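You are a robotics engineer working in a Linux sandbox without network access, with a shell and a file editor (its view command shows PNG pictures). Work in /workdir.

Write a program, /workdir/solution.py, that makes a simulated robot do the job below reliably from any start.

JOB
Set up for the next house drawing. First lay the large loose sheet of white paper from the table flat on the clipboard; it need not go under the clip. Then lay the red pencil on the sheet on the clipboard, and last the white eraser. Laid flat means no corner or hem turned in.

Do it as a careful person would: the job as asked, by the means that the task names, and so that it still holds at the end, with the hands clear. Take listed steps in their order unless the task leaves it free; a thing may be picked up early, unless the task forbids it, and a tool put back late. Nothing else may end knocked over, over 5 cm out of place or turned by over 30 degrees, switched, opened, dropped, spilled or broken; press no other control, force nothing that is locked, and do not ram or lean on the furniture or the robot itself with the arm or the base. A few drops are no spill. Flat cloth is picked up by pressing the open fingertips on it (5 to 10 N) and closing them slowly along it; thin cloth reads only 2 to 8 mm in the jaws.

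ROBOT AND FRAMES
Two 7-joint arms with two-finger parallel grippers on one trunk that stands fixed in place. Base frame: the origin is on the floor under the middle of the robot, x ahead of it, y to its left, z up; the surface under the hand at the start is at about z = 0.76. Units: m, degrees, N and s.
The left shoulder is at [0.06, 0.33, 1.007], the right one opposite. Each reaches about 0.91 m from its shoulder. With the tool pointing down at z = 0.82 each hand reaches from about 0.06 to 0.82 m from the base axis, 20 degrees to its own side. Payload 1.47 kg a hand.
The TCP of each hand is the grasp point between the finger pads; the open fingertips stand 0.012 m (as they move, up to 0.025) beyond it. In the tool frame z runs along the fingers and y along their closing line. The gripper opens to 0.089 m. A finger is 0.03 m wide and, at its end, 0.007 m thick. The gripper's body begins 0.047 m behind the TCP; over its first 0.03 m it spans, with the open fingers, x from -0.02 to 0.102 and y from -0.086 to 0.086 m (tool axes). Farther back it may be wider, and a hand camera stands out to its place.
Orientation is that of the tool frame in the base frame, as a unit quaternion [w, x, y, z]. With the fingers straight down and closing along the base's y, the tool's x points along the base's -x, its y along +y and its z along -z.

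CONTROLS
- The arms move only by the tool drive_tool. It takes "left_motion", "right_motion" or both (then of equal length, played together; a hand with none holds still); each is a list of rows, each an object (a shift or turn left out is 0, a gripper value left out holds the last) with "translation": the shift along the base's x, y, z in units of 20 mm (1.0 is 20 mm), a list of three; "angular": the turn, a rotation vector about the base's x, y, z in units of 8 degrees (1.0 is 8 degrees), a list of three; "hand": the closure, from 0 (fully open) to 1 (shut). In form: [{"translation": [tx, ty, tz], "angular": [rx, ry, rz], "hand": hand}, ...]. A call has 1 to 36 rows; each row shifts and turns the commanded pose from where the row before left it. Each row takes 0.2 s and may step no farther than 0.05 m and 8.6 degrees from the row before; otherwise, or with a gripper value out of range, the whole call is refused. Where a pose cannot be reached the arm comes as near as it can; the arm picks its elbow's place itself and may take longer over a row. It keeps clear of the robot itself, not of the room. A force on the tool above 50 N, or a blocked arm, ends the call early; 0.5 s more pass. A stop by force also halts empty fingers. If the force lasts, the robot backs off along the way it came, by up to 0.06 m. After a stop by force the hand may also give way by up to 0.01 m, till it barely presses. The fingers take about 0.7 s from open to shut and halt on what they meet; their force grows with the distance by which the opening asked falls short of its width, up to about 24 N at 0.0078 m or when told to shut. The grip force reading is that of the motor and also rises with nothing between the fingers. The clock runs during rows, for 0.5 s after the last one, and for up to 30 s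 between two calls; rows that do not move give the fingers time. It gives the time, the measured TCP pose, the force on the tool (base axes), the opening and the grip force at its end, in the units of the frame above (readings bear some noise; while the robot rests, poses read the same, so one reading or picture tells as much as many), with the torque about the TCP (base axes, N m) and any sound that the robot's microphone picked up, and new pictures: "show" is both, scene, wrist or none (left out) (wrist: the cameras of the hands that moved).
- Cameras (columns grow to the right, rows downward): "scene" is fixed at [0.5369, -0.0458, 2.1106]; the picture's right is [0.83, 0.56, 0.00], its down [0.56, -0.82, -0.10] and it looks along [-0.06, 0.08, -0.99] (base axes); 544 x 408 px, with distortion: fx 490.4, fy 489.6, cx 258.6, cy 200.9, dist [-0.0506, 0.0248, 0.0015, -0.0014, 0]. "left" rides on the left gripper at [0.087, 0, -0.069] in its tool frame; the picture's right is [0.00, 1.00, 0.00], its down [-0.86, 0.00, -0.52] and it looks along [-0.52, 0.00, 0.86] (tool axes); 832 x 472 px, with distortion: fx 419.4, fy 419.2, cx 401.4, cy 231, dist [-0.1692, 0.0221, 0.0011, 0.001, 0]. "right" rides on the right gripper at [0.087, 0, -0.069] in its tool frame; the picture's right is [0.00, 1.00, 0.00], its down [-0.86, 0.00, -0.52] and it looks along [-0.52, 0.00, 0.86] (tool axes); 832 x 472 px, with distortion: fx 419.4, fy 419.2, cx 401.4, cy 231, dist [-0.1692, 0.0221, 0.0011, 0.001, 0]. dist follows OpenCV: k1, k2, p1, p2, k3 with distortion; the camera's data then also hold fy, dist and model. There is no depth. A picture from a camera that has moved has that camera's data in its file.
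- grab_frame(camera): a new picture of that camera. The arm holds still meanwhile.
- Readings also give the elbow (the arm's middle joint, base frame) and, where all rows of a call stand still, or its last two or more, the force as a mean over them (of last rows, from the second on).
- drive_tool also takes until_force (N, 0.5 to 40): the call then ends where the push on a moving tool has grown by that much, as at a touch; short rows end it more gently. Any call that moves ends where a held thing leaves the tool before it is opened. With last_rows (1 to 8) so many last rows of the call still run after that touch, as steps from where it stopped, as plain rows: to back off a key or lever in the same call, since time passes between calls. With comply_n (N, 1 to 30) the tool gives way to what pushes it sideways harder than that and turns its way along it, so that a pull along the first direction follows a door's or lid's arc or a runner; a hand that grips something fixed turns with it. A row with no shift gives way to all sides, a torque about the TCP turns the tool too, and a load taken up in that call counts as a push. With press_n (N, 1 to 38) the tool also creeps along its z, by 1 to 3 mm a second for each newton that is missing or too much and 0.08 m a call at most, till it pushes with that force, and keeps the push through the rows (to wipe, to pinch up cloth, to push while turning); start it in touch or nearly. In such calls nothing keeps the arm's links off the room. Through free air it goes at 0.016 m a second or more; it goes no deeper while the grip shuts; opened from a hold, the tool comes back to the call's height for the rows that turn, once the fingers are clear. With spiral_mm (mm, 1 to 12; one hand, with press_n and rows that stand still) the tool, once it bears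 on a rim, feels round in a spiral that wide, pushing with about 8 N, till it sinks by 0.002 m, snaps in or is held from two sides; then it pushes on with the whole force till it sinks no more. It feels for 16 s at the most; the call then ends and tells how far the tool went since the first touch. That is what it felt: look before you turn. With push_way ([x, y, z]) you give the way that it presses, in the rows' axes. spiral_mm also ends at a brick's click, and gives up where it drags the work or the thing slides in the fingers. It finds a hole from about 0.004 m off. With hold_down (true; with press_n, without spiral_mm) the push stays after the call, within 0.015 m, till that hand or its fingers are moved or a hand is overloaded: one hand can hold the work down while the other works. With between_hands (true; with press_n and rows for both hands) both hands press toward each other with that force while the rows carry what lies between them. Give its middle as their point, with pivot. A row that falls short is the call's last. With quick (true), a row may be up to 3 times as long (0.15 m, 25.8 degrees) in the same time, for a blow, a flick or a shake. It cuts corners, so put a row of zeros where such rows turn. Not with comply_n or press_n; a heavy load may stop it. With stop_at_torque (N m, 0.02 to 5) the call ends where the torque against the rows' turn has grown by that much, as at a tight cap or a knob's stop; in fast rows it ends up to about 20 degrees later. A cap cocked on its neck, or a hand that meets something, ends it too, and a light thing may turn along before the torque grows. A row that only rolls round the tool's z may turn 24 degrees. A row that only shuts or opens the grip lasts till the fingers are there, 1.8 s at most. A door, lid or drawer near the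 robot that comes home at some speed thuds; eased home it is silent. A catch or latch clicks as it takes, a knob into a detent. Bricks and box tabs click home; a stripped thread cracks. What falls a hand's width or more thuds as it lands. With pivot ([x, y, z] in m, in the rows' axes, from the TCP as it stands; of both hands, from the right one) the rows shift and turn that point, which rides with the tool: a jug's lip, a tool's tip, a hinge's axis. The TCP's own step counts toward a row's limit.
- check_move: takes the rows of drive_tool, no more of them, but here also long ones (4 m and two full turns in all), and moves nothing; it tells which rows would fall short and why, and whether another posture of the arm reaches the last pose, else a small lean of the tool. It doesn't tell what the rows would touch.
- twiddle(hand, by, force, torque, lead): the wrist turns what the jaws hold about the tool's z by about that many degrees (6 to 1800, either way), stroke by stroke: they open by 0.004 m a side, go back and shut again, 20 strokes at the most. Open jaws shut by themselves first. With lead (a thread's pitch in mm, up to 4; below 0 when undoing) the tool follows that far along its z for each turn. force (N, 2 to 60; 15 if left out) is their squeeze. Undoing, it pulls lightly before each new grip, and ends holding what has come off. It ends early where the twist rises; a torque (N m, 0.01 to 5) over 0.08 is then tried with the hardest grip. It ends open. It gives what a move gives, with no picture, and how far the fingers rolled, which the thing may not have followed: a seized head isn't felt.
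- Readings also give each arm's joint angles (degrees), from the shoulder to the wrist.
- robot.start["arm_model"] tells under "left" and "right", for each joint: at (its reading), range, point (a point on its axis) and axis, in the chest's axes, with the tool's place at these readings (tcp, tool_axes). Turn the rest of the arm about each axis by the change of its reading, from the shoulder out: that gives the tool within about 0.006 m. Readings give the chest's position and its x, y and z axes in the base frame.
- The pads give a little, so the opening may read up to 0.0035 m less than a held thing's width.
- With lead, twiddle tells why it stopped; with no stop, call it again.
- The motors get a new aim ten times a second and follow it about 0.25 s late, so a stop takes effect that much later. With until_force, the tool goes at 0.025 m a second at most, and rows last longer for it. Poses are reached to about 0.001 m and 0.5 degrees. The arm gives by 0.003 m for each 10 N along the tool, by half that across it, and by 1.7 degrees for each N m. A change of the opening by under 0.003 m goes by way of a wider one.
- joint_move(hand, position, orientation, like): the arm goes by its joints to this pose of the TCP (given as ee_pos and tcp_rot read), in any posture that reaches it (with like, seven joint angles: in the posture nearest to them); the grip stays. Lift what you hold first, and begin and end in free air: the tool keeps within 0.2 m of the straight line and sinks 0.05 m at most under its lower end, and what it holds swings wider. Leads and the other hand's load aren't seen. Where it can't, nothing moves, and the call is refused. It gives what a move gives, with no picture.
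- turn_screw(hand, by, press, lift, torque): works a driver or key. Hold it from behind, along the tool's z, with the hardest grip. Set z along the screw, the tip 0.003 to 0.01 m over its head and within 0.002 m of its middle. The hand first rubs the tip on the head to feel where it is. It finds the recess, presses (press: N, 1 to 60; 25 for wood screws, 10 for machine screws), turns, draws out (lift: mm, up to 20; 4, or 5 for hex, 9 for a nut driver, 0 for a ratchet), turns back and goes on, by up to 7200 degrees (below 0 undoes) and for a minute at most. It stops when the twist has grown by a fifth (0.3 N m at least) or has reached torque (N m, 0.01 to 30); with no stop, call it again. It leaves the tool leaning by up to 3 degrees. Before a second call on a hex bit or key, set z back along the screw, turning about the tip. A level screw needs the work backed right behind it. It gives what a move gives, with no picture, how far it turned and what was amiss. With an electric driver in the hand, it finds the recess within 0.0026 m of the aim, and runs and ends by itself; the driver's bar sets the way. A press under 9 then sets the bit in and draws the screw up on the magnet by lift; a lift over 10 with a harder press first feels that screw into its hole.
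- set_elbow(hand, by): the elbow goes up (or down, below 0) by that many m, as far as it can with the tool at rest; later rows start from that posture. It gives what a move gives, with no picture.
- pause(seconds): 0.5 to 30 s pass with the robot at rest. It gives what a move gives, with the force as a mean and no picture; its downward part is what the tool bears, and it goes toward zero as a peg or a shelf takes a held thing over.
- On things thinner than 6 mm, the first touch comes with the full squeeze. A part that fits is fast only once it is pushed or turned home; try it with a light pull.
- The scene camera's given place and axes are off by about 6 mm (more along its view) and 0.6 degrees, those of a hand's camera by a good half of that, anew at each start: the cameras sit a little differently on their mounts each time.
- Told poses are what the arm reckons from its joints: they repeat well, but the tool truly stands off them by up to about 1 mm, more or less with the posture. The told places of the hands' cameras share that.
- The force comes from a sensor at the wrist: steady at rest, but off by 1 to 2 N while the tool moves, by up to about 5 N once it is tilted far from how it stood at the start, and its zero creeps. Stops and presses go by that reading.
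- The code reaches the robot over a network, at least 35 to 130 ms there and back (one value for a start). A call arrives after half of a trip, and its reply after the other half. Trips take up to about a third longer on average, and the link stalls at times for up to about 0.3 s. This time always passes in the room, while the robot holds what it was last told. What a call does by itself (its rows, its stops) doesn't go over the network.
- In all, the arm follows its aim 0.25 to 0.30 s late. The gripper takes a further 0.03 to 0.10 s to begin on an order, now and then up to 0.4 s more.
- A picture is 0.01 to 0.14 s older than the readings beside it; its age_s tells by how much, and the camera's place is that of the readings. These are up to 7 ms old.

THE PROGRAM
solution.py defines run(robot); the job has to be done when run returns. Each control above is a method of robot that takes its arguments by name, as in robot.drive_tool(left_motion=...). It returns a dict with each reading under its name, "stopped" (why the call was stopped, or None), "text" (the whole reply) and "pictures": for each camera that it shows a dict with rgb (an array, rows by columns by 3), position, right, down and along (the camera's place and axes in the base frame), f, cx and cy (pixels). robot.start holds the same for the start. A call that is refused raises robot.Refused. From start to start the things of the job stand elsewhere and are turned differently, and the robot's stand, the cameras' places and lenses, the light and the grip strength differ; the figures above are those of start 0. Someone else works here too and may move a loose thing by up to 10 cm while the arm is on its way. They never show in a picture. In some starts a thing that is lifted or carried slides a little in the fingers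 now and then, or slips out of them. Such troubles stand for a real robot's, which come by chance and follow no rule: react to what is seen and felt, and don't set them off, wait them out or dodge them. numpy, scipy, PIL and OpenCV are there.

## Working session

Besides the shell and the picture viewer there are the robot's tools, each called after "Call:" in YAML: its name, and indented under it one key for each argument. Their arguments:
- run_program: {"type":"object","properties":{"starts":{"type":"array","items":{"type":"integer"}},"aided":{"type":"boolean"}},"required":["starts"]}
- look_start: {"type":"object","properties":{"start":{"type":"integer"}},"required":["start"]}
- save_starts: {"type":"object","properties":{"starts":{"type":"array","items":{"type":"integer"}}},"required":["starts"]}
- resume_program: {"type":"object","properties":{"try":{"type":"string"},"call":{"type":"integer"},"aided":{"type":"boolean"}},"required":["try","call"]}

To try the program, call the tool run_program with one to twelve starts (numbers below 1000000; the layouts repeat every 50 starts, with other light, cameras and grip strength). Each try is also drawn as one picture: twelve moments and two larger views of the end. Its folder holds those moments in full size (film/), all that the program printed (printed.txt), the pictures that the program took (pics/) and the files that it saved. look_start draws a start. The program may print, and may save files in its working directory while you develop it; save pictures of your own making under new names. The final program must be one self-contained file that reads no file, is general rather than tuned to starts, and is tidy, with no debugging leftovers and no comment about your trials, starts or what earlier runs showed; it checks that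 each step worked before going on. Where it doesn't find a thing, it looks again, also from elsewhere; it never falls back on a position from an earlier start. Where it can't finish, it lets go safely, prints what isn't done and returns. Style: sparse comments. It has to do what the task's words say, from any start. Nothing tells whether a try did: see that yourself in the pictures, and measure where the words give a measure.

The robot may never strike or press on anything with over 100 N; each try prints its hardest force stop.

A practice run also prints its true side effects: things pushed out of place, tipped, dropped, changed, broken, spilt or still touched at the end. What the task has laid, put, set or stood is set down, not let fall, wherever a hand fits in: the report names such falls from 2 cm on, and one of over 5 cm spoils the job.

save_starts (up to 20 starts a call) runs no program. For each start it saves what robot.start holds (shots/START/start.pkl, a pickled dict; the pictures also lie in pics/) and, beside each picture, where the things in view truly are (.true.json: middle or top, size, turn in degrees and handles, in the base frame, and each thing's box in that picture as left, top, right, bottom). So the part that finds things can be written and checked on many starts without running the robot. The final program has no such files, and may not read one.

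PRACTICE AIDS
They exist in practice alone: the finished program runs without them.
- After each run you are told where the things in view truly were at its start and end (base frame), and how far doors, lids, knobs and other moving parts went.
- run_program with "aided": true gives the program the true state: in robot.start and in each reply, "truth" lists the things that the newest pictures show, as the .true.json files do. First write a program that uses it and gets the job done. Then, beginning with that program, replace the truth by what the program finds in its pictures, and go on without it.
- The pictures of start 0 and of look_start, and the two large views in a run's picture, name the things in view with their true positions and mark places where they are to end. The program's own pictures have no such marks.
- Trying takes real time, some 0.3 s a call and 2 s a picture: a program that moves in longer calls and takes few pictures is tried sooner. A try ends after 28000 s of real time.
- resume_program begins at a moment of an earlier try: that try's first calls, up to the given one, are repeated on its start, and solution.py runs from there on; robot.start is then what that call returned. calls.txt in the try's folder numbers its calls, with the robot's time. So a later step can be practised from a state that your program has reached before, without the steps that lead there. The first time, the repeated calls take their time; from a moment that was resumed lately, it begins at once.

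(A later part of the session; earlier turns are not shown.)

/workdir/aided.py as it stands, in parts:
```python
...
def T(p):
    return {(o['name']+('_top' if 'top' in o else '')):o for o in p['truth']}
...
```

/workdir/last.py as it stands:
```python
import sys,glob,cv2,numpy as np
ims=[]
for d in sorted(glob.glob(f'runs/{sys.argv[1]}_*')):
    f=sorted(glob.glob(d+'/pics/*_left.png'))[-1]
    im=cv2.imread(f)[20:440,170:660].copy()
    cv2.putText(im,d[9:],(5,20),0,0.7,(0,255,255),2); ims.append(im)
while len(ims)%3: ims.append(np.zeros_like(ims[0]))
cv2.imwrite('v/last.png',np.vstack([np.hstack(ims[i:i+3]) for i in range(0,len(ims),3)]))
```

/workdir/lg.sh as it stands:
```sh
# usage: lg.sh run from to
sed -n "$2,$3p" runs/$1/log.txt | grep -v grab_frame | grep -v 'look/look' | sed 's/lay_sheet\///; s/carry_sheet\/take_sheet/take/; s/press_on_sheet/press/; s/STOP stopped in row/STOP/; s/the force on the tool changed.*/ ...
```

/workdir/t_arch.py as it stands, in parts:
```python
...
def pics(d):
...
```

Call:
run_program:
  starts: [41,43,53,35,39,24,29,40]
  aided: true

```text
start 41: the program ran to its end; ended at 210 s after 112 calls; force stops 0; side effects: none; picture: runs/045_start41/film.png
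truly, at the start (base frame, m): scrap paper sheet middle [0.63, -0.39, 0.76], its own corners [[0.523, -0.537, 0.76], [0.733, -0.54, 0.76], [0.737, -0.243, 0.76], [0.527, -0.24, 0.76]], 100% lying open; clipboard top [0.495, -0.015, 0.763], turned -179.0 degrees; two B pencil middle [0.63, 0.316, 0.764], turned 39.0 degrees; eraser middle [0.415, 0.283, 0.766], turned -142.0 degrees; clipboard middle [0.518, -0.018, 0.764], turned -179.0 degrees; wire clip middle [0.633, -0.018, 0.765], turned to -0.8 degrees (shut -1.0, open 75.0); pencil pot middle [0.772, 0.157, 0.81], turned -90.0 degrees
truly, at the end (base frame, m): scrap paper sheet middle [0.492, -0.017, 0.764], its own corners [[0.343, 0.089, 0.763], [0.343, -0.121, 0.763], [0.64, -0.122, 0.768], [0.64, 0.088, 0.769]], 100% lying open; clipboard top [0.495, -0.015, 0.763], turned -179.0 degrees; two B pencil middle [0.52, -0.015, 0.767], turned 90.0 degrees; eraser middle [0.465, -0.02, 0.769], turned -90.0 degrees; clipboard middle [0.518, -0.018, 0.764], turned -179.0 degrees
truly, parts that move: wire clip turns from -1 (shut) to 75 (open) degrees: -0.8 at the start, -0.8 to -0.8 on the way, -0.8 at the end; lamp head turns from -25 (shut) to 20 (open) degrees: 0 at the start, 0 to 0 on the way, 0 at the end; lamp switch turns from -10 (shut) to 10 (open) degrees: 10 at the start, 10 to 10 on the way, 10 at the end; tin lid turns from 0 (shut) to 110 (open) degrees: -0 at the start, -0 to -0 on the way, -0 at the end; pencil drawer slides from 0 (shut) to 320 (open) mm: 0 at the start, 0 to 0 on the way, 0 at the end

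start 43: the program ran to its end; ended at 206 s after 115 calls; force stops 0; side effects: none; picture: runs/045_start43/film.png
truly, at the start (base frame, m): scrap paper sheet middle [0.48, -0.241, 0.76], its own corners [[0.373, -0.388, 0.76], [0.583, -0.391, 0.76], [0.587, -0.094, 0.76], [0.377, -0.091, 0.76]], 100% lying open; clipboard top [0.453, 0.016, 0.763], turned -8.0 degrees; two B pencil middle [0.365, 0.252, 0.764], turned -137.0 degrees; eraser middle [0.46, 0.271, 0.766], turned 145.0 degrees; pencil pot middle [0.592, 0.307, 0.81], turned -90.0 degrees; clipboard middle [0.43, 0.023, 0.764], turned -8.0 degrees; wire clip middle [0.317, 0.041, 0.766], turned to -0.8 degrees (shut -1.0, open 75.0); lamp head middle [0.6, 0.614, 1.061], turned to 0.0 degrees (shut -25.0, open 20.0)
truly, at the end (base frame, m): scrap paper sheet middle [0.452, 0.017, 0.764], its own corners [[0.582, -0.11, 0.763], [0.615, 0.097, 0.763], [0.322, 0.144, 0.769], [0.289, -0.063, 0.769]], 100% lying open; clipboard top [0.453, 0.016, 0.763], turned -8.0 degrees; two B pencil middle [0.477, 0.014, 0.767], turned -100.0 degrees; eraser middle [0.417, 0.021, 0.769], turned 81.0 degrees; clipboard middle [0.43, 0.023, 0.764], turned -8.0 degrees; hard pencil middle [0.485, -0.5, 0.764], turned -8.0 degrees; wire clip middle [0.317, 0.04, 0.765], turned to -0.8 degrees (shut -1.0, open 75.0); soft pencil middle [0.48, -0.535, 0.764], turned 3.0 degrees; colour pencil middle [0.685, -0.4, 0.764], turned -2.0 degrees; colour pencil middle [0.675, -0.435, 0.764], turned 1.0 degrees; long ruler middle [0.723, 0.01, 0.761], turned 88.0 degrees; pencil pot middle [0.592, 0.307, 0.81], turned -90.0 degrees
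truly, parts that move: wire clip turns from -1 (shut) to 75 (open) degrees: -0.8 at the start, -0.8 to -0.8 on the way, -0.8 at the end; lamp head turns from -25 (shut) to 20 (open) degrees: 0 at the start, 0 to 0 on the way, 0 at the end; shavings drawer slides from 0 (shut) to 50 (open) mm: 0 at the start, 0 to 0 on the way, 0 at the end; lamp switch turns from -10 (shut) to 10 (open) degrees: 10 at the start, 10 to 10 on the way, 10 at the end

start 53: the program ran to its end; ended at 232 s after 128 calls; force stops 0; side effects: two B pencil was let fall 2 cm into its place; picture: runs/045_start53/film.png
truly, at the start (base frame, m): scrap paper sheet middle [0.53, -0.39, 0.76], its own corners [[0.423, -0.537, 0.76], [0.633, -0.54, 0.76], [0.637, -0.243, 0.76], [0.427, -0.24, 0.76]], 100% lying open; clipboard top [0.517, -0.088, 0.763], turned -90.0 degrees; two B pencil middle [0.384, 0.34, 0.764], turned -23.0 degrees; eraser middle [0.318, 0.264, 0.766], turned -60.0 degrees; lamp head middle [0.65, 0.464, 1.061], turned to 0.0 degrees (shut -25.0, open 20.0); pencil pot middle [0.648, 0.157, 0.81], turned -90.0 degrees; wire clip middle [0.522, 0.05, 0.765], turned to -0.8 degrees (shut -1.0, open 75.0); lamp switch middle [0.618, 0.457, 0.793], turned to 10.0 degrees (shut -10.0, open 10.0); clipboard middle [0.521, -0.065, 0.764], turned -90.0 degrees; drawing lamp middle [0.65, 0.485, 0.922], turned -90.0 degrees; broad set square middle [0.814, 0.219, 0.761], turned -82.0 degrees
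truly, at the end (base frame, m): scrap paper sheet middle [0.522, -0.087, 0.764], its own corners [[0.415, -0.234, 0.763], [0.625, -0.237, 0.763], [0.629, 0.06, 0.768], [0.419, 0.063, 0.77]], 100% lying open; clipboard top [0.517, -0.088, 0.763], turned -90.0 degrees; two B pencil middle [0.551, -0.091, 0.767], turned -91.0 degrees; eraser middle [0.494, -0.084, 0.769], turned -92.0 degrees; clipboard middle [0.521, -0.065, 0.764], turned -90.0 degrees; pencil pot middle [0.648, 0.157, 0.81], turned -90.0 degrees; hard pencil middle [0.541, -0.65, 0.764], turned -8.0 degrees; soft pencil middle [0.536, -0.685, 0.764], turned 3.0 degrees
truly, parts that move: lamp head turns from -25 (shut) to 20 (open) degrees: 0 at the start, 0 to 0 on the way, 0 at the end; wire clip turns from -1 (shut) to 75 (open) degrees: -0.8 at the start, -0.8 to -0.8 on the way, -0.8 at the end; lamp switch turns from -10 (shut) to 10 (open) degrees: 10 at the start, 10 to 10 on the way, 10 at the end; paint box lid turns from 0 (shut) to 172 (open) degrees: 172 at the start, 172 to 172 on the way, 172 at the end; shavings drawer slides from 0 (shut) to 50 (open) mm: 0 at the start, 0 to 0 on the way, 0 at the end; ink pad lid turns from 0 (shut) to 172 (open) degrees: 172 at the start, 172 to 172 on the way, 172 at the end

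start 35: the program ran to its end; ended at 232 s after 131 calls; force stops 0; side effects: none; picture: runs/045_start35/film.png
truly, at the start (base frame, m): scrap paper sheet middle [0.43, -0.29, 0.76], its own corners [[0.323, -0.438, 0.76], [0.533, -0.44, 0.76], [0.536, -0.143, 0.76], [0.326, -0.141, 0.76]], 100% lying open; clipboard top [0.484, 0.036, 0.763], turned 86.0 degrees; two B pencil middle [0.261, 0.469, 0.764], turned -153.0 degrees; eraser middle [0.242, -0.04, 0.766], turned 33.0 degrees; pencil pot middle [0.542, 0.257, 0.81], turned -90.0 degrees; wire clip middle [0.47, -0.101, 0.766], turned to -0.8 degrees (shut -1.0, open 75.0); clipboard middle [0.479, 0.013, 0.764], turned 86.0 degrees; lamp head middle [0.55, 0.564, 1.061], turned to 0.0 degrees (shut -25.0, open 20.0); long ruler middle [0.673, -0.04, 0.761], turned 88.0 degrees; broad set square middle [0.708, 0.319, 0.761], turned -82.0 degrees; lamp switch middle [0.518, 0.557, 0.793], turned to 10.0 degrees (shut -10.0, open 10.0); art brush middle [0.735, -0.07, 0.765], turned -87.0 degrees; drawing lamp middle [0.55, 0.585, 0.922], turned -90.0 degrees; ink pad middle [0.777, 0.14, 0.767], turned -90.0 degrees
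truly, at the end (base frame, m): scrap paper sheet middle [0.474, 0.036, 0.764], its own corners [[0.352, -0.099, 0.767], [0.561, -0.123, 0.771], [0.595, 0.172, 0.763], [0.387, 0.196, 0.763]], 100% lying open; clipboard top [0.484, 0.036, 0.763], turned 86.0 degrees; two B pencil middle [0.503, 0.033, 0.767], turned -97.0 degrees; eraser middle [0.441, 0.042, 0.769], turned 83.0 degrees; clipboard middle [0.479, 0.013, 0.764], turned 86.0 degrees; wire clip middle [0.47, -0.102, 0.765], turned to -0.8 degrees (shut -1.0, open 75.0); hard pencil middle [0.435, -0.55, 0.764], turned -8.0 degrees; pencil pot middle [0.542, 0.257, 0.81], turned -90.0 degrees; soft pencil middle [0.43, -0.585, 0.764], turned 3.0 degrees; colour pencil middle [0.635, -0.45, 0.764], turned -2.0 degrees; long ruler middle [0.673, -0.04, 0.761], turned 88.0 degrees; colour pencil middle [0.625, -0.485, 0.764], turned 1.0 degrees
truly, parts that move: wire clip turns from -1 (shut) to 75 (open) degrees: -0.8 at the start, -0.8 to -0.8 on the way, -0.8 at the end; lamp head turns from -25 (shut) to 20 (open) degrees: 0 at the start, 0 to 0 on the way, 0 at the end; lamp switch turns from -10 (shut) to 10 (open) degrees: 10 at the start, 10 to 10 on the way, 10 at the end; ink pad lid turns from 0 (shut) to 172 (open) degrees: 172 at the start, 172 to 172 on the way, 172 at the end; shavings drawer slides from 0 (shut) to 50 (open) mm: 0 at the start, 0 to 0 on the way, 0 at the end; paint box lid turns from 0 (shut) to 172 (open) degrees: 172 at the start, 172 to 172 on the way, 172 at the end

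start 39: the program ran to its end; ended at 201 s after 113 calls; force stops 0; side effects: none; picture: runs/045_start39/film.png
truly, at the start (base frame, m): scrap paper sheet middle [0.43, -0.34, 0.76], its own corners [[0.323, -0.487, 0.76], [0.533, -0.49, 0.76], [0.537, -0.193, 0.76], [0.327, -0.19, 0.76]], 100% lying open; clipboard top [0.447, -0.077, 0.763], turned 2.0 degrees; two B pencil middle [0.497, 0.101, 0.764], turned 153.0 degrees; eraser middle [0.315, 0.259, 0.766], turned -145.0 degrees; pencil pot middle [0.622, 0.207, 0.81], turned -90.0 degrees; clipboard middle [0.424, -0.074, 0.764], turned 2.0 degrees; wire clip middle [0.309, -0.077, 0.765], turned to -0.8 degrees (shut -1.0, open 75.0); lamp head middle [0.55, 0.514, 1.061], turned to 0.0 degrees (shut -25.0, open 20.0); lamp switch middle [0.518, 0.507, 0.793], turned to 10.0 degrees (shut -10.0, open 10.0); broad set square middle [0.788, 0.269, 0.761], turned -82.0 degrees
truly, at the end (base frame, m): scrap paper sheet middle [0.453, -0.074, 0.764], its own corners [[0.302, 0.027, 0.768], [0.308, -0.183, 0.769], [0.604, -0.175, 0.763], [0.599, 0.035, 0.763]], 100% lying open; clipboard top [0.447, -0.077, 0.763], turned 2.0 degrees; two B pencil middle [0.481, -0.069, 0.767], turned 91.0 degrees; eraser middle [0.421, -0.07, 0.769], turned -90.0 degrees; clipboard middle [0.424, -0.074, 0.764], turned 2.0 degrees; hard pencil middle [0.515, -0.6, 0.764], turned -8.0 degrees; wire clip middle [0.309, -0.077, 0.765], turned to -0.8 degrees (shut -1.0, open 75.0); soft pencil middle [0.51, -0.635, 0.764], turned 3.0 degrees; pencil pot middle [0.622, 0.207, 0.81], turned -90.0 degrees
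truly, parts that move: wire clip turns from -1 (shut) to 75 (open) degrees: -0.8 at the start, -0.8 to -0.8 on the way, -0.8 at the end; lamp head turns from -25 (shut) to 20 (open) degrees: 0 at the start, 0 to 0 on the way, 0 at the end; lamp switch turns from -10 (shut) to 10 (open) degrees: 10 at the start, 10 to 10 on the way, 10 at the end; shavings drawer slides from 0 (shut) to 50 (open) mm: 0 at the start, 0 to 0 on the way, 0 at the end; ink pad lid turns from 0 (shut) to 172 (open) degrees: 172 at the start, 172 to 172 on the way, 172 at the end

start 24: the program ran to its end; ended at 207 s after 116 calls; force stops 0; side effects: none; picture: runs/045_start24/film.png
truly, at the start (base frame, m): scrap paper sheet middle [0.426, -0.336, 0.76], its own corners [[0.315, -0.48, 0.76], [0.525, -0.489, 0.76], [0.538, -0.192, 0.76], [0.328, -0.184, 0.76]], 100% lying open; clipboard top [0.417, -0.072, 0.763], turned -167.0 degrees; two B pencil middle [0.206, 0.375, 0.764], turned 100.0 degrees; eraser middle [0.289, 0.227, 0.766], turned -59.0 degrees; clipboard middle [0.441, -0.07, 0.764], turned -167.0 degrees; wire clip middle [0.553, -0.046, 0.765], turned to -0.8 degrees (shut -1.0, open 75.0); pencil pot middle [0.554, 0.207, 0.81], turned -90.0 degrees; lamp head middle [0.55, 0.514, 1.061], turned to 0.0 degrees (shut -25.0, open 20.0); long ruler middle [0.685, -0.09, 0.761], turned 88.0 degrees; art brush middle [0.747, -0.12, 0.765], turned -87.0 degrees
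truly, at the end (base frame, m): scrap paper sheet middle [0.419, -0.077, 0.764], its own corners [[0.251, -0.007, 0.763], [0.297, -0.212, 0.763], [0.587, -0.147, 0.766], [0.54, 0.058, 0.766]], 100% lying open; clipboard top [0.418, -0.075, 0.763], turned -167.0 degrees; two B pencil middle [0.428, -0.1, 0.767], turned 12.0 degrees; eraser middle [0.415, -0.048, 0.769], turned -167.0 degrees; hard pencil middle [0.447, -0.6, 0.764], turned -8.0 degrees; clipboard middle [0.442, -0.073, 0.764], turned -167.0 degrees; soft pencil middle [0.442, -0.635, 0.764], turned 3.0 degrees; pencil pot middle [0.554, 0.207, 0.81], turned -90.0 degrees; colour pencil middle [0.647, -0.5, 0.764], turned -2.0 degrees; colour pencil middle [0.637, -0.535, 0.764], turned 1.0 degrees
truly, parts that move: wire clip turns from -1 (shut) to 75 (open) degrees: -0.8 at the start, -0.8 to -0.8 on the way, -0.8 at the end; lamp head turns from -25 (shut) to 20 (open) degrees: 0 at the start, 0 to 0 on the way, 0 at the end; lamp switch turns from -10 (shut) to 10 (open) degrees: 10 at the start, 10 to 10 on the way, 10 at the end; ink pad lid turns from 0 (shut) to 172 (open) degrees: 172 at the start, 172 to 172 on the way, 172 at the end; shavings drawer slides from 0 (shut) to 50 (open) mm: 0 at the start, 0 to 0 on the way, 0 at the end; paint box lid turns from 0 (shut) to 172 (open) degrees: 172 at the start, 172 to 172 on the way, 172 at the end

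start 29: the program ran to its end; ended at 196 s after 109 calls; force stops 0; side effects: none; picture: runs/045_start29/film.png
truly, at the start (base frame, m): scrap paper sheet middle [0.43, -0.34, 0.76], its own corners [[0.323, -0.487, 0.76], [0.533, -0.49, 0.76], [0.537, -0.193, 0.76], [0.327, -0.19, 0.76]], 100% lying open; clipboard top [0.392, 0.044, 0.763], turned 88.0 degrees; two B pencil middle [0.206, 0.168, 0.764], turned -86.0 degrees; eraser middle [0.212, 0.019, 0.766], turned 179.0 degrees; pencil pot middle [0.573, 0.207, 0.81], turned -90.0 degrees; wire clip middle [0.383, -0.094, 0.765], turned to -0.8 degrees (shut -1.0, open 75.0); clipboard middle [0.388, 0.021, 0.764], turned 88.0 degrees; broad set square middle [0.739, 0.269, 0.761], turned -82.0 degrees; lamp switch middle [0.518, 0.507, 0.793], turned to 10.0 degrees (shut -10.0, open 10.0); long ruler middle [0.704, -0.09, 0.761], turned 88.0 degrees; drawing lamp middle [0.55, 0.535, 0.922], turned -90.0 degrees; art brush middle [0.766, -0.12, 0.765], turned -87.0 degrees
truly, at the end (base frame, m): scrap paper sheet middle [0.39, 0.043, 0.764], its own corners [[0.279, -0.101, 0.769], [0.489, -0.109, 0.769], [0.501, 0.187, 0.763], [0.291, 0.196, 0.763]], 100% lying open; clipboard top [0.392, 0.044, 0.763], turned 88.0 degrees; two B pencil middle [0.422, 0.038, 0.767], turned -92.0 degrees; eraser middle [0.344, 0.047, 0.769], turned -96.0 degrees; clipboard middle [0.388, 0.021, 0.764], turned 88.0 degrees; wire clip middle [0.383, -0.094, 0.765], turned to -0.8 degrees (shut -1.0, open 75.0); pencil pot middle [0.573, 0.207, 0.81], turned -90.0 degrees; hard pencil middle [0.466, -0.6, 0.764], turned -8.0 degrees; soft pencil middle [0.461, -0.635, 0.764], turned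 3.0 degrees; colour pencil middle [0.666, -0.5, 0.764], turned -2.0 degrees
truly, parts that move: wire clip turns from -1 (shut) to 75 (open) degrees: -0.8 at the start, -0.8 to -0.8 on the way, -0.8 at the end; lamp switch turns from -10 (shut) to 10 (open) degrees: 10 at the start, 10 to 10 on the way, 10 at the end; lamp head turns from -25 (shut) to 20 (open) degrees: 0 at the start, 0 to 0 on the way, 0 at the end; instrument drawer slides from 0 (shut) to 320 (open) mm: 0 at the start, 0 to 0 on the way, 0 at the end; pencil drawer slides from 0 (shut) to 320 (open) mm: 0 at the start, 0 to 0 on the way, 0 at the end; ink pad lid turns from 0 (shut) to 172 (open) degrees: 172 at the start, 172 to 172 on the way, 172 at the end

start 40: the program ran to its end; ended at 224 s after 121 calls; force stops 0; side effects: none; picture: runs/045_start40/film.png
truly, at the start (base frame, m): scrap paper sheet middle [0.43, -0.291, 0.76], its own corners [[0.323, -0.438, 0.76], [0.533, -0.441, 0.76], [0.536, -0.144, 0.76], [0.326, -0.141, 0.76]], 100% lying open; clipboard top [0.477, -0.04, 0.763], turned 2.0 degrees; two B pencil middle [0.252, 0.24, 0.764], turned 87.0 degrees; eraser middle [0.337, 0.291, 0.766], turned 8.0 degrees; clipboard middle [0.454, -0.037, 0.764], turned 2.0 degrees; wire clip middle [0.339, -0.04, 0.766], turned to -0.8 degrees (shut -1.0, open 75.0); pencil pot middle [0.529, 0.257, 0.81], turned -90.0 degrees; long ruler middle [0.66, -0.04, 0.761], turned 88.0 degrees; instrument drawer middle [0.397, -0.05, 0.659], slid to 0.0 (shut 0.0, open 0.32); art brush middle [0.722, -0.07, 0.765], turned -87.0 degrees; colour pencil middle [0.622, -0.45, 0.764], turned -2.0 degrees; tumbler middle [0.807, -0.25, 0.806], turned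 -90.0 degrees
truly, at the end (base frame, m): scrap paper sheet middle [0.475, -0.036, 0.764], its own corners [[0.325, 0.066, 0.768], [0.329, -0.144, 0.77], [0.625, -0.138, 0.768], [0.621, 0.071, 0.763]], 100% lying open; clipboard top [0.477, -0.04, 0.763], turned 2.0 degrees; two B pencil middle [0.509, -0.044, 0.767], turned 91.0 degrees; eraser middle [0.45, -0.044, 0.769], turned 91.0 degrees; hard pencil middle [0.422, -0.55, 0.764], turned -8.0 degrees; clipboard middle [0.454, -0.037, 0.764], turned 2.0 degrees; soft pencil middle [0.417, -0.585, 0.764], turned 3.0 degrees; wire clip middle [0.339, -0.04, 0.765], turned to -0.8 degrees (shut -1.0, open 75.0); colour pencil middle [0.622, -0.452, 0.764], turned 0.0 degrees; colour pencil middle [0.612, -0.485, 0.764], turned 1.0 degrees; long ruler middle [0.66, -0.04, 0.761], turned 88.0 degrees; pencil pot middle [0.529, 0.257, 0.81], turned -90.0 degrees; eraser drawer middle [0.397, -0.457, 0.659], slid to 0.0 (shut 0.0, open 0.32); art brush middle [0.722, -0.07, 0.765], turned -87.0 degrees
truly, parts that move: wire clip turns from -1 (shut) to 75 (open) degrees: -0.8 at the start, -0.8 to -0.8 on the way, -0.8 at the end; instrument drawer slides from 0 (shut) to 320 (open) mm: 0 at the start, 0 to 0 on the way, 0 at the end; lamp head turns from -25 (shut) to 20 (open) degrees: 0 at the start, 0 to 0 on the way, 0 at the end; ink pad lid turns from 0 (shut) to 172 (open) degrees: 172 at the start, 172 to 172 on the way, 172 at the end; eraser drawer slides from 0 (shut) to 320 (open) mm: 0 at the start, 0 to 0 on the way, 0 at the end; shavings drawer slides from 0 (shut) to 50 (open) mm: 0 at the start, 0 to 0 on the way, 0 at the end; lamp switch turns from -10 (shut) to 10 (open) degrees: 10 at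 the start, 10 to 10 on the way, 10 at the end
```

```bash
cd /workdir; sh odd.sh 045; python3 last.py 045; grep -n "carry_item" -A1 runs/045_start53/log.txt | cut -c1-230 | head -30
```

```text
== runs/045_start24 
  e0.0030; e-0.0060; ERR:sheet [ 0.439 -0.071] 12.2 s0.93 err [8. 1.] -0.1; NUDGE; ERR:sheet [ 0.427 -0.072] 12.3 s0.94 err [8. 2.] 0.0; pencil off 0.000 yaw 100 tilt 20 w 0.008; down0.7965; SHORT@87 160.5 lay_item/carry_item/rise; ERR:sheet [ 0.427 -0.075] 12.8 s0.95 err [8. 2.] 0.1; eraser off 0.000 yaw 122 tilt 0 w 0.02; down0.792; ERR:sheet [ 0.427 -0.075] 12.8 s0.94 err [8. 2.] 0.1 | min ez 1.04
== runs/045_start29 
  e0.0000; e-0.0080; pencil off 0.000 yaw 94 tilt 0 w 0.008; down0.7927; JM65; eraser off 0.000 yaw -0 tilt 0 w 0.02; down0.7951; down0.7953; NUDGE | min ez 1.07
== runs/045_start35 
  e0.0050; e-0.0030; JM68; pencil off 0.000 yaw 27 tilt 0 w 0.008; down0.7921; eraser off 0.000 yaw 33 tilt 0 w 0.02; MISS; eraser off 0.000 yaw 29 tilt 0 w 0.02; down0.7909 | min ez 1.06
== runs/045_start39 
  ERR:sheet [ 0.432 -0.348] 89.8 s0.96 err [ 2. -8.] 0.6; e0.0150; e0.0050; NUDGE; pencil off 0.000 yaw 154 tilt 0 w 0.008; down0.7929; eraser off 0.000 yaw 35 tilt 0 w 0.02; down0.7919 | min ez 1.12
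== runs/045_start40 
  e-0.0010; e-0.0100; NUDGE; JM75; pencil off 0.000 yaw 88 tilt 0 w 0.008; down0.7926; eraser off 0.000 yaw 8 tilt 0 w 0.02; down0.7933 | min ez 1.14
== runs/045_start41 
  e-0.0050; e-0.0140; NUDGE; pencil off 0.000 yaw 39 tilt 0 w 0.008; down0.7925; eraser off 0.000 yaw 37 tilt 0 w 0.02; down0.7946; down0.7944 | min ez 1.09
== runs/045_start43 
  e0.0010; e-0.0060; pencil off 0.000 yaw 43 tilt 0 w 0.008; down0.7925; eraser off 0.000 yaw 145 tilt 0 w 0.02; down0.792; JM108 | min ez 1.07
== runs/045_start53 
  e-0.0010; e-0.0130; NUDGE; pencil off 0.000 yaw 156 tilt 0 w 0.008; MISS; pencil off 0.000 yaw 156 tilt 0 w 0.008; down0.809; JM99; eraser off 0.000 yaw 120 tilt 0 w 0.02; down0.7923 | min ez 1.09
117:91 162.5 lay_item/carry_item l p[0.3821, 0.3933, 0.8078] F[-0.4, 0.2, -0.1] g0.008 ez1.29 j7 -14.9 J[-132, 17, 117, 156]   
118-      >> two B pencil [0.386, 0.391, 0.786] -23.0  
119:92 167.4 lay_item/carry_item l p[0.5544, -0.0852, 0.8076] F[-0.7, 0.7, -0.5] g0.008 ez1.17 j7 -63.8 J[-119, -47, 151, 79]   
120-      >> two B pencil [0.554, -0.09, 0.786] -91.0  
121:93 169.2 lay_item/carry_item/set_down l p[0.5544, -0.0863, 0.809] F[-0.5, 0.7, 0.3] g0.008 ez1.17 j7 -63.8 J[-119, -47, 151, 79]   
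122:94 171.0 lay_item/carry_item l p[0.5544, -0.0863, 0.8093] F[-0.2, 0.1, 0.2] g0.024 ez1.17 j7 -63.8 J[-120, -48, 151, 78]   
123-      >> two B pencil [0.551, -0.091, 0.767] -91.0  
124:95 172.3 lay_item/carry_item l p[0.5547, -0.0854, 0.8401] F[-0.4, 0.2, 0.0] g0.024 ez1.18 j7 -63.5 J[-119, -45, 149, 77]   
125:96 173.6 lay_item/carry_item/rise l p[0.5546, -0.086, 0.9098] F[-0.4, 0.4, -0.2] g0.024 ez1.19 j7 -62.3 J[-118, -42, 146, 72]   
126-97 176.8 lay_item/locate/look/hover l p[0.4749, 0.0004, 1.1181] F[-0.3, 0.0, -0.8] g0.089 ez1.26 j7 -149.1 J[-124, -21, 151, 64]   
--
152:116 206.1 lay_item/carry_item l p[0.3168, 0.2625, 0.8069] F[-0.1, 0.4, -0.2] g0.0198 ez1.30 j7 -46.7 J[11, -22, 3, 168]   
153-      >> eraser [0.316, 0.263, 0.787] -59.0  
154:117 209.9 lay_item/carry_item l p[0.4947, -0.0848, 0.8065] F[-0.3, 0.2, 0.2] g0.0198 ez1.21 j7 -39.5 J[30, 36, 15, 94]   
155-      >> eraser [0.494, -0.084, 0.786] -90.0  
156:118 213.0 lay_item/carry_item/set_down l p[0.4941, -0.0843, 0.7923] F[-0.3, 0.4, 0.1] g0.0198 ez1.21 j7 -39.3 J[30, 38, 15, 94]   
157-      >> eraser [0.494, -0.084, 0.772] -91.0  
158:119 214.6 lay_item/carry_item l p[0.4941, -0.0844, 0.7923] F[-0.2, 0.2, 0.1] g0.0358 ez1.21 j7 -39.3 J[30, 38, 15, 94]   
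159:120 216.0 lay_item/carry_item l p[0.4941, -0.0849, 0.8407] F[-0.4, 0.3, 0.1] g0.0358 ez1.22 j7 -40.1 J[30, 33, 16, 93]   
160:121 217.3 lay_item/carry_item/rise l p[0.4943, -0.0849, 0.9098] F[-0.2, 0.5, 0.2] g0.0358 ez1.24 j7 -41.3 J[29, 29, 17, 88]   
161-122 220.5 lay_item/locate/look/hover l p[0.4645, 0.0, 1.1097] F[-0.1, -0.4, -0.7] g0.089 ez1.25 j7 -135.1 J[12, 27, 34, 60]   
```

View /workdir/v/last.png

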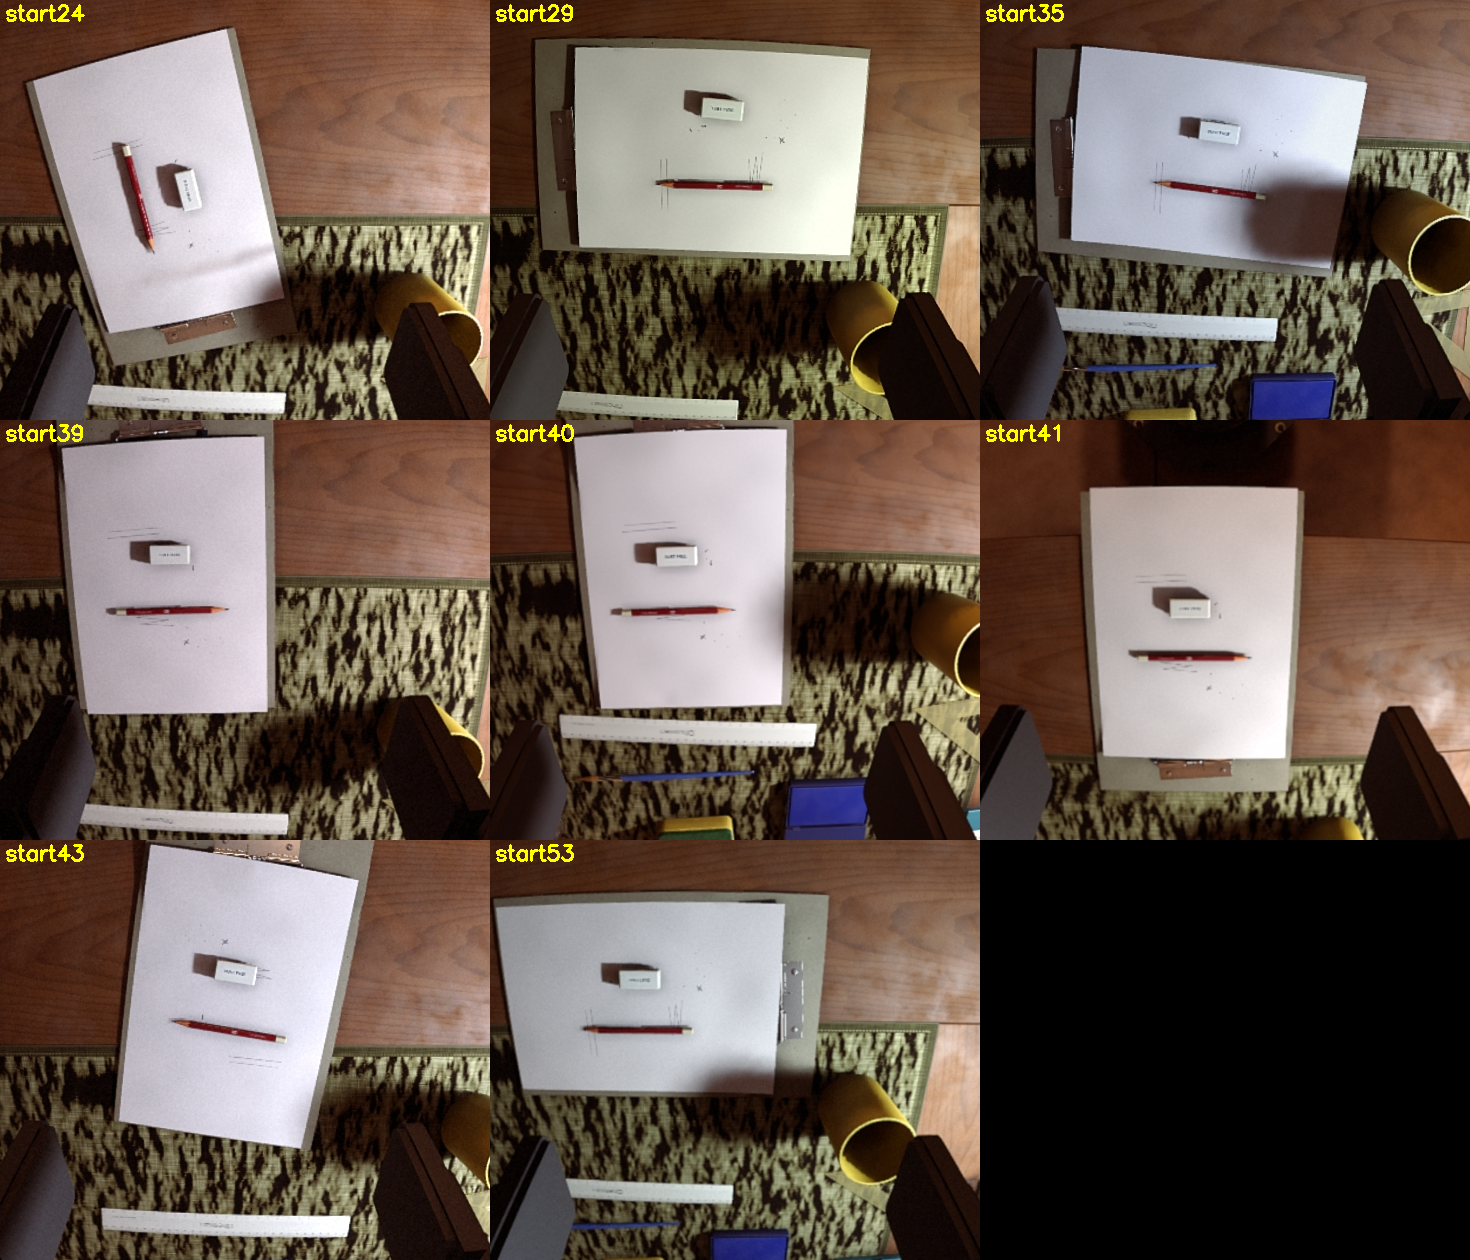

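```bash
cd /workdir && sh lg.sh 045_start24 58 125 160; python3 - <<'P'
import cv2,numpy as np
from t_arch import pics
import aided as A
P=pics('runs/045_start24'); print(sorted(P))
ks=[k for k in sorted(P) if k>55][:12]
ims=[]
for k in ks:
    im=np.ascontiguousarray(P[k]['rgb'][40:440,200:620,::-1]); cv2.putText(im,str(k),(5,20),0,0.7,(0,255,255),2); ims.append(im)
    t=A.T(P[k]).get('scrap paper sheet'); print(k,t and (t['centre'],t['top_z'],[c[2] for c in t['own_corners']]))
while len(ims)%4: ims.append(np.zeros_like(ims[0]))
cv2.imwrite('v/a.png',np.vstack([np.hstack(ims[i:i+4]) for i in range(0,len(ims),4)]))
P
```

```text
47 88.8 take r p[0.4464, -0.3841, 0.7736] F[0.1, 0.2, -0.1] g0.0888 ez1.29 j7 59.4 J[34, 10, -40, 145]   
48 89.7 take l p[0.4279, -0.2982, 0.8025] F[-0.2, 0.6, 0.6] g0.0451 ez1.14 j7 -161.8 J[28, 55, 42, 97]   
49 92.1 take l p[0.4231, -0.2844, 0.7917] F[0.6, -1.4, 0.7] g0.0017 ez1.13 j7 -163.0 J[23, 58, 46, 101]   
      >> sheet [0.449, -0.386, 0.765]  0.787 1.0
50 93.6 take r p[0.4522, -0.413, 0.9583] F[0.3, 0.0, -0.5] g0.0888 ez1.30 j7 76.1 J[31, -16, -40, 131]   
51 101.2 carry_sheet/park_right r p[0.378, -0.4133, 1.0601] F[-0.1, -0.2, -0.2] g0.0888 ez1.15 j7 -144.6 J[76, -69, -47, 124]   
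52 102.4 carry_sheet l p[0.4242, -0.2832, 0.826] F[-0.2, 0.5, 0.3] g0.0017 ez1.16 j7 -160.1 J[24, 50, 44, 103]   
      >> sheet [0.447, -0.377, 0.776]  0.822 0.95
53 105.7 carry_sheet l p[0.4055, -0.0076, 0.8289] F[-0.1, 0.1, 0.8] g0.0017 ez1.20 j7 -149.5 J[-41, 45, 70, 152]   
      >> sheet [0.429, -0.101, 0.779]  0.824 0.95
54 107.3 carry_sheet l p[0.4039, 0.0327, 0.7959] F[-0.1, 0.5, 0.3] g0.0017 ez1.18 j7 -154.2 J[-46, 50, 65, 155]   
      >> sheet [0.429, -0.068, 0.768]  0.791 1.0
55 108.6 carry_sheet l p[0.4053, 0.0265, 0.8019] F[-0.2, 0.8, 0.4] g0.0197 ez1.18 j7 -152.9 J[-45, 49, 66, 154]   
      >> sheet [0.431, -0.073, 0.769]  0.789 1.0
56 110.0 carry_sheet l p[0.399, 0.0558, 0.8061] F[-0.1, 0.2, 0.5] g0.0197 ez1.18 j7 -153.5 J[-54, 49, 68, 158]   
      >> sheet [0.431, -0.072, 0.764]  0.77 1.0
57 111.4 carry_sheet/rise l p[0.3993, 0.0569, 0.9202] F[0.3, 0.8, 0.4] g0.0197 ez1.22 j7 -138.3 J[-80, 45, 100, 158]   
58 113.5 locate/look/hover l p[0.4299, -0.0001, 1.1083] F[0.3, -0.1, -0.7] g0.0888 ez1.25 j7 -124.1 J[-8, 31, 68, 69]   
   ?  clipboard [ 0.448 -0.068] 192.0 s0.87 err [7. 2.] -1.0
   ?  sheet [ 0.439 -0.071] 12.2 s0.93 err [8. 1.] -0.1
61 117.6 nudge_sheet/press/reach l p[0.4386, -0.0703, 0.9097] F[0.0, 0.4, 0.3] g0.0888 ez1.25 j7 -102.2 J[-2, 30, 58, 101]   
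62 118.7 nudge_sheet/press/reach l p[0.4385, -0.0705, 0.8299] F[0.4, 0.1, 0.1] g0.0888 ez1.22 j7 -97.7 J[1, 36, 52, 106]   
63 121.4 nudge_sheet/press/touch l p[0.4383, -0.0704, 0.7903] F[0.3, 0.0, 0.6] g0.0888 ez1.21 j7 -95.5 J[4, 40, 48, 107]   
64 123.2 nudge_sheet/press/touch l p[0.439, -0.071, 0.7763] F[-0.2, 0.1, 0.7] g0.0888 ez1.20 j7 -94.8 J[5, 42, 47, 106] STOP 6 (left: force
65 124.1 nudge_sheet/press l p[0.4392, -0.0712, 0.7761] F[0.2, 0.0, 5.0] g0.0888 ez1.20 j7 -94.8 J[5, 42, 47, 106]   
66 125.3 nudge_sheet/glide l p[0.4274, -0.0726, 0.7762] F[0.8, 0.3, 3.9] g0.0888 ez1.21 j7 -93.6 J[5, 41, 47, 108]   
      >> sheet [0.42, -0.074, 0.764]  0.771 1.0
67 126.8 nudge_sheet/rise l p[0.4269, -0.0722, 0.9078] F[0.1, 0.7, -0.3] g0.0888 ez1.25 j7 -101.4 J[-1, 28, 58, 104]   
68 128.7 locate/look/hover l p[0.4288, -0.0004, 1.1072] F[-0.4, 0.3, -0.3] g0.0888 ez1.25 j7 -125.4 J[-7, 29, 65, 70]   
   ?  clipboard [ 0.448 -0.068] 192.0 s0.87 err [7. 2.] -1.0
   ?  sheet [ 0.427 -0.072] 12.3 s0.94 err [8. 2.] 0.0
71 133.4 lies_on_sheet/locate/look/hover l p[0.2684, 0.2804, 1.1009] F[-1.0, -0.8, 0.3] g0.0888 ez1.29 j7 -175.4 J[-2, -29, 8, 120]   
   ?  pencil [0.211 0.374] 100.1 s1.00 err [ 5. -1.] 0.1
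73 aim/spy_cg/choose_grasp/can_reach every row is in reach
   ?  grasp pencil off 0.000 yaw 100 tilt 20 w 0.008
74 137.4 aim/reach l p[0.2106, 0.3821, 0.9045] F[0.3, 0.2, 0.7] g0.0888 ez1.19 j7 -123.1 J[-37, -61, -6, 170]   
   ?  pencil [0.203 0.381] 101.7 s1.00 err [-3.  6.] 1.7
76 138.7 pick l p[0.2022, 0.3901, 0.8845] F[0.3, -0.1, 0.3] g0.0336 ez1.19 j7 -124.8 J[-39, -61, -7, 174]   
77 139.5 pick/reach l p[0.2004, 0.3901, 0.8491] F[0.3, 0.5, 0.3] g0.0336 ez1.20 j7 -126.3 J[-39, -58, -9, 178]   
78 143.6 pick/touch l p[0.2007, 0.3896, 0.8051] F[0.3, 0.2, 0.4] g0.0336 ez1.04 j7 -82.0 J[0, -86, -77, 178]   
79 145.4 pick/touch l p[0.2015, 0.389, 0.7883] F[0.1, 0.1, 1.5] g0.0336 ez1.05 j7 -82.5 J[0, -83, -83, 179] STOP 6 (left: force
80 146.2 pick l p[0.2011, 0.39, 0.7892] F[0.2, 0.3, 0.3] g0.0336 ez1.05 j7 -82.5 J[0, -83, -82, 179]   
81 147.6 pick l p[0.2011, 0.39, 0.7892] F[0.1, 0.1, 0.4] g0.0079 ez1.05 j7 -82.5 J[0, -83, -82, 179]   
82 148.5 carry_item l p[0.2012, 0.3896, 0.8113] F[0.0, 0.2, 0.2] g0.0079 ez1.04 j7 -82.0 J[0, -86, -75, 178]   
      >> two B pencil [0.205, 0.374, 0.786] 101.0  
83 153.4 carry_item l p[0.4442, -0.0986, 0.8104] F[0.4, -0.1, 0.0] g0.0079 ez1.09 j7 -95.8 J[175, -72, -103, 83]   
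      >> two B pencil [0.429, -0.102, 0.781] 12.0  
84 156.4 carry_item/set_down l p[0.4433, -0.099, 0.7965] F[0.3, -0.4, 0.0] g0.0072 ez1.08 j7 -96.0 J[175, -73, -104, 84] STOP 12 (left: force
      >> two B pencil [0.428, -0.102, 0.77] 12.0  
85 158.2 carry_item l p[0.4432, -0.0989, 0.7963] F[0.4, -0.3, -0.1] g0.0245 ez1.08 j7 -96.0 J[175, -73, -104, 84]   
86 159.4 carry_item l p[0.4429, -0.0988, 0.8403] F[0.4, -0.1, -0.3] g0.0245 ez1.10 j7 -95.7 J[175, -70, -101, 83]   
87 160.5 carry_item/rise l p[0.4434, -0.0979, 0.9007] F[0.1, -0.2, -0.2] g0.0245 ez1.10 j7 -93.5 J[175, -70, -93, 78]  SHORT 
88 162.1 locate/look/hover/rise l p[0.4441, -0.0976, 0.9104] F[0.1, -0.2, -0.3] g0.0245 ez1.11 j7 -93.1 J[175, -69, -92, 78]   
89 164.6 locate/look/hover l p[0.4254, -0.0005, 1.1076] F[-0.1, -0.3, 0.0] g0.0888 ez1.19 j7 -106.8 J[168, -53, -79, 67]   
   ?  pencil [ 0.433 -0.1  ] 11.5 s1.00 err [ 5. -0.] -0.5
   ?  clipboard [ 0.448 -0.068] 192.0 s0.87 err [6. 5.] -1.0
   ?  sheet [ 0.427 -0.075] 12.8 s0.95 err [8. 2.] 0.1
   ?  pencil [ 0.432 -0.1  ] 11.6 s1.00 err [ 4. -0.] -0.4
[2, 4, 6, 8, 10, 12, 14, 28, 31, 33, 39, 40, 42, 59, 60, 69, 70, 72, 75, 90, 91, 92, 93, 95, 98, 112, 113, 114, 115, 116]
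59 ([0.431, -0.072, 0.764], 0.77, [0.763, 0.763, 0.765, 0.768])
60 ([0.431, -0.072, 0.764], 0.77, [0.763, 0.763, 0.765, 0.768])
69 ([0.419, -0.074, 0.764], 0.771, [0.763, 0.763, 0.766, 0.766])
70 ([0.419, -0.074, 0.764], 0.771, [0.763, 0.763, 0.766, 0.766])
72 ([0.419, -0.074, 0.764], 0.771, [0.763, 0.763, 0.766, 0.766])
75 ([0.419, -0.074, 0.764], 0.771, [0.763, 0.763, 0.766, 0.766])
90 ([0.419, -0.077, 0.764], 0.771, [0.763, 0.763, 0.766, 0.766])
91 ([0.419, -0.077, 0.764], 0.771, [0.763, 0.763, 0.766, 0.766])
92 ([0.419, -0.077, 0.764], 0.771, [0.763, 0.763, 0.766, 0.766])
93 ([0.419, -0.077, 0.764], 0.771, [0.763, 0.763, 0.766, 0.766])
95 ([0.419, -0.077, 0.764], 0.771, [0.763, 0.763, 0.766, 0.766])
98 ([0.419, -0.077, 0.764], 0.771, [0.763, 0.763, 0.766, 0.766])
```

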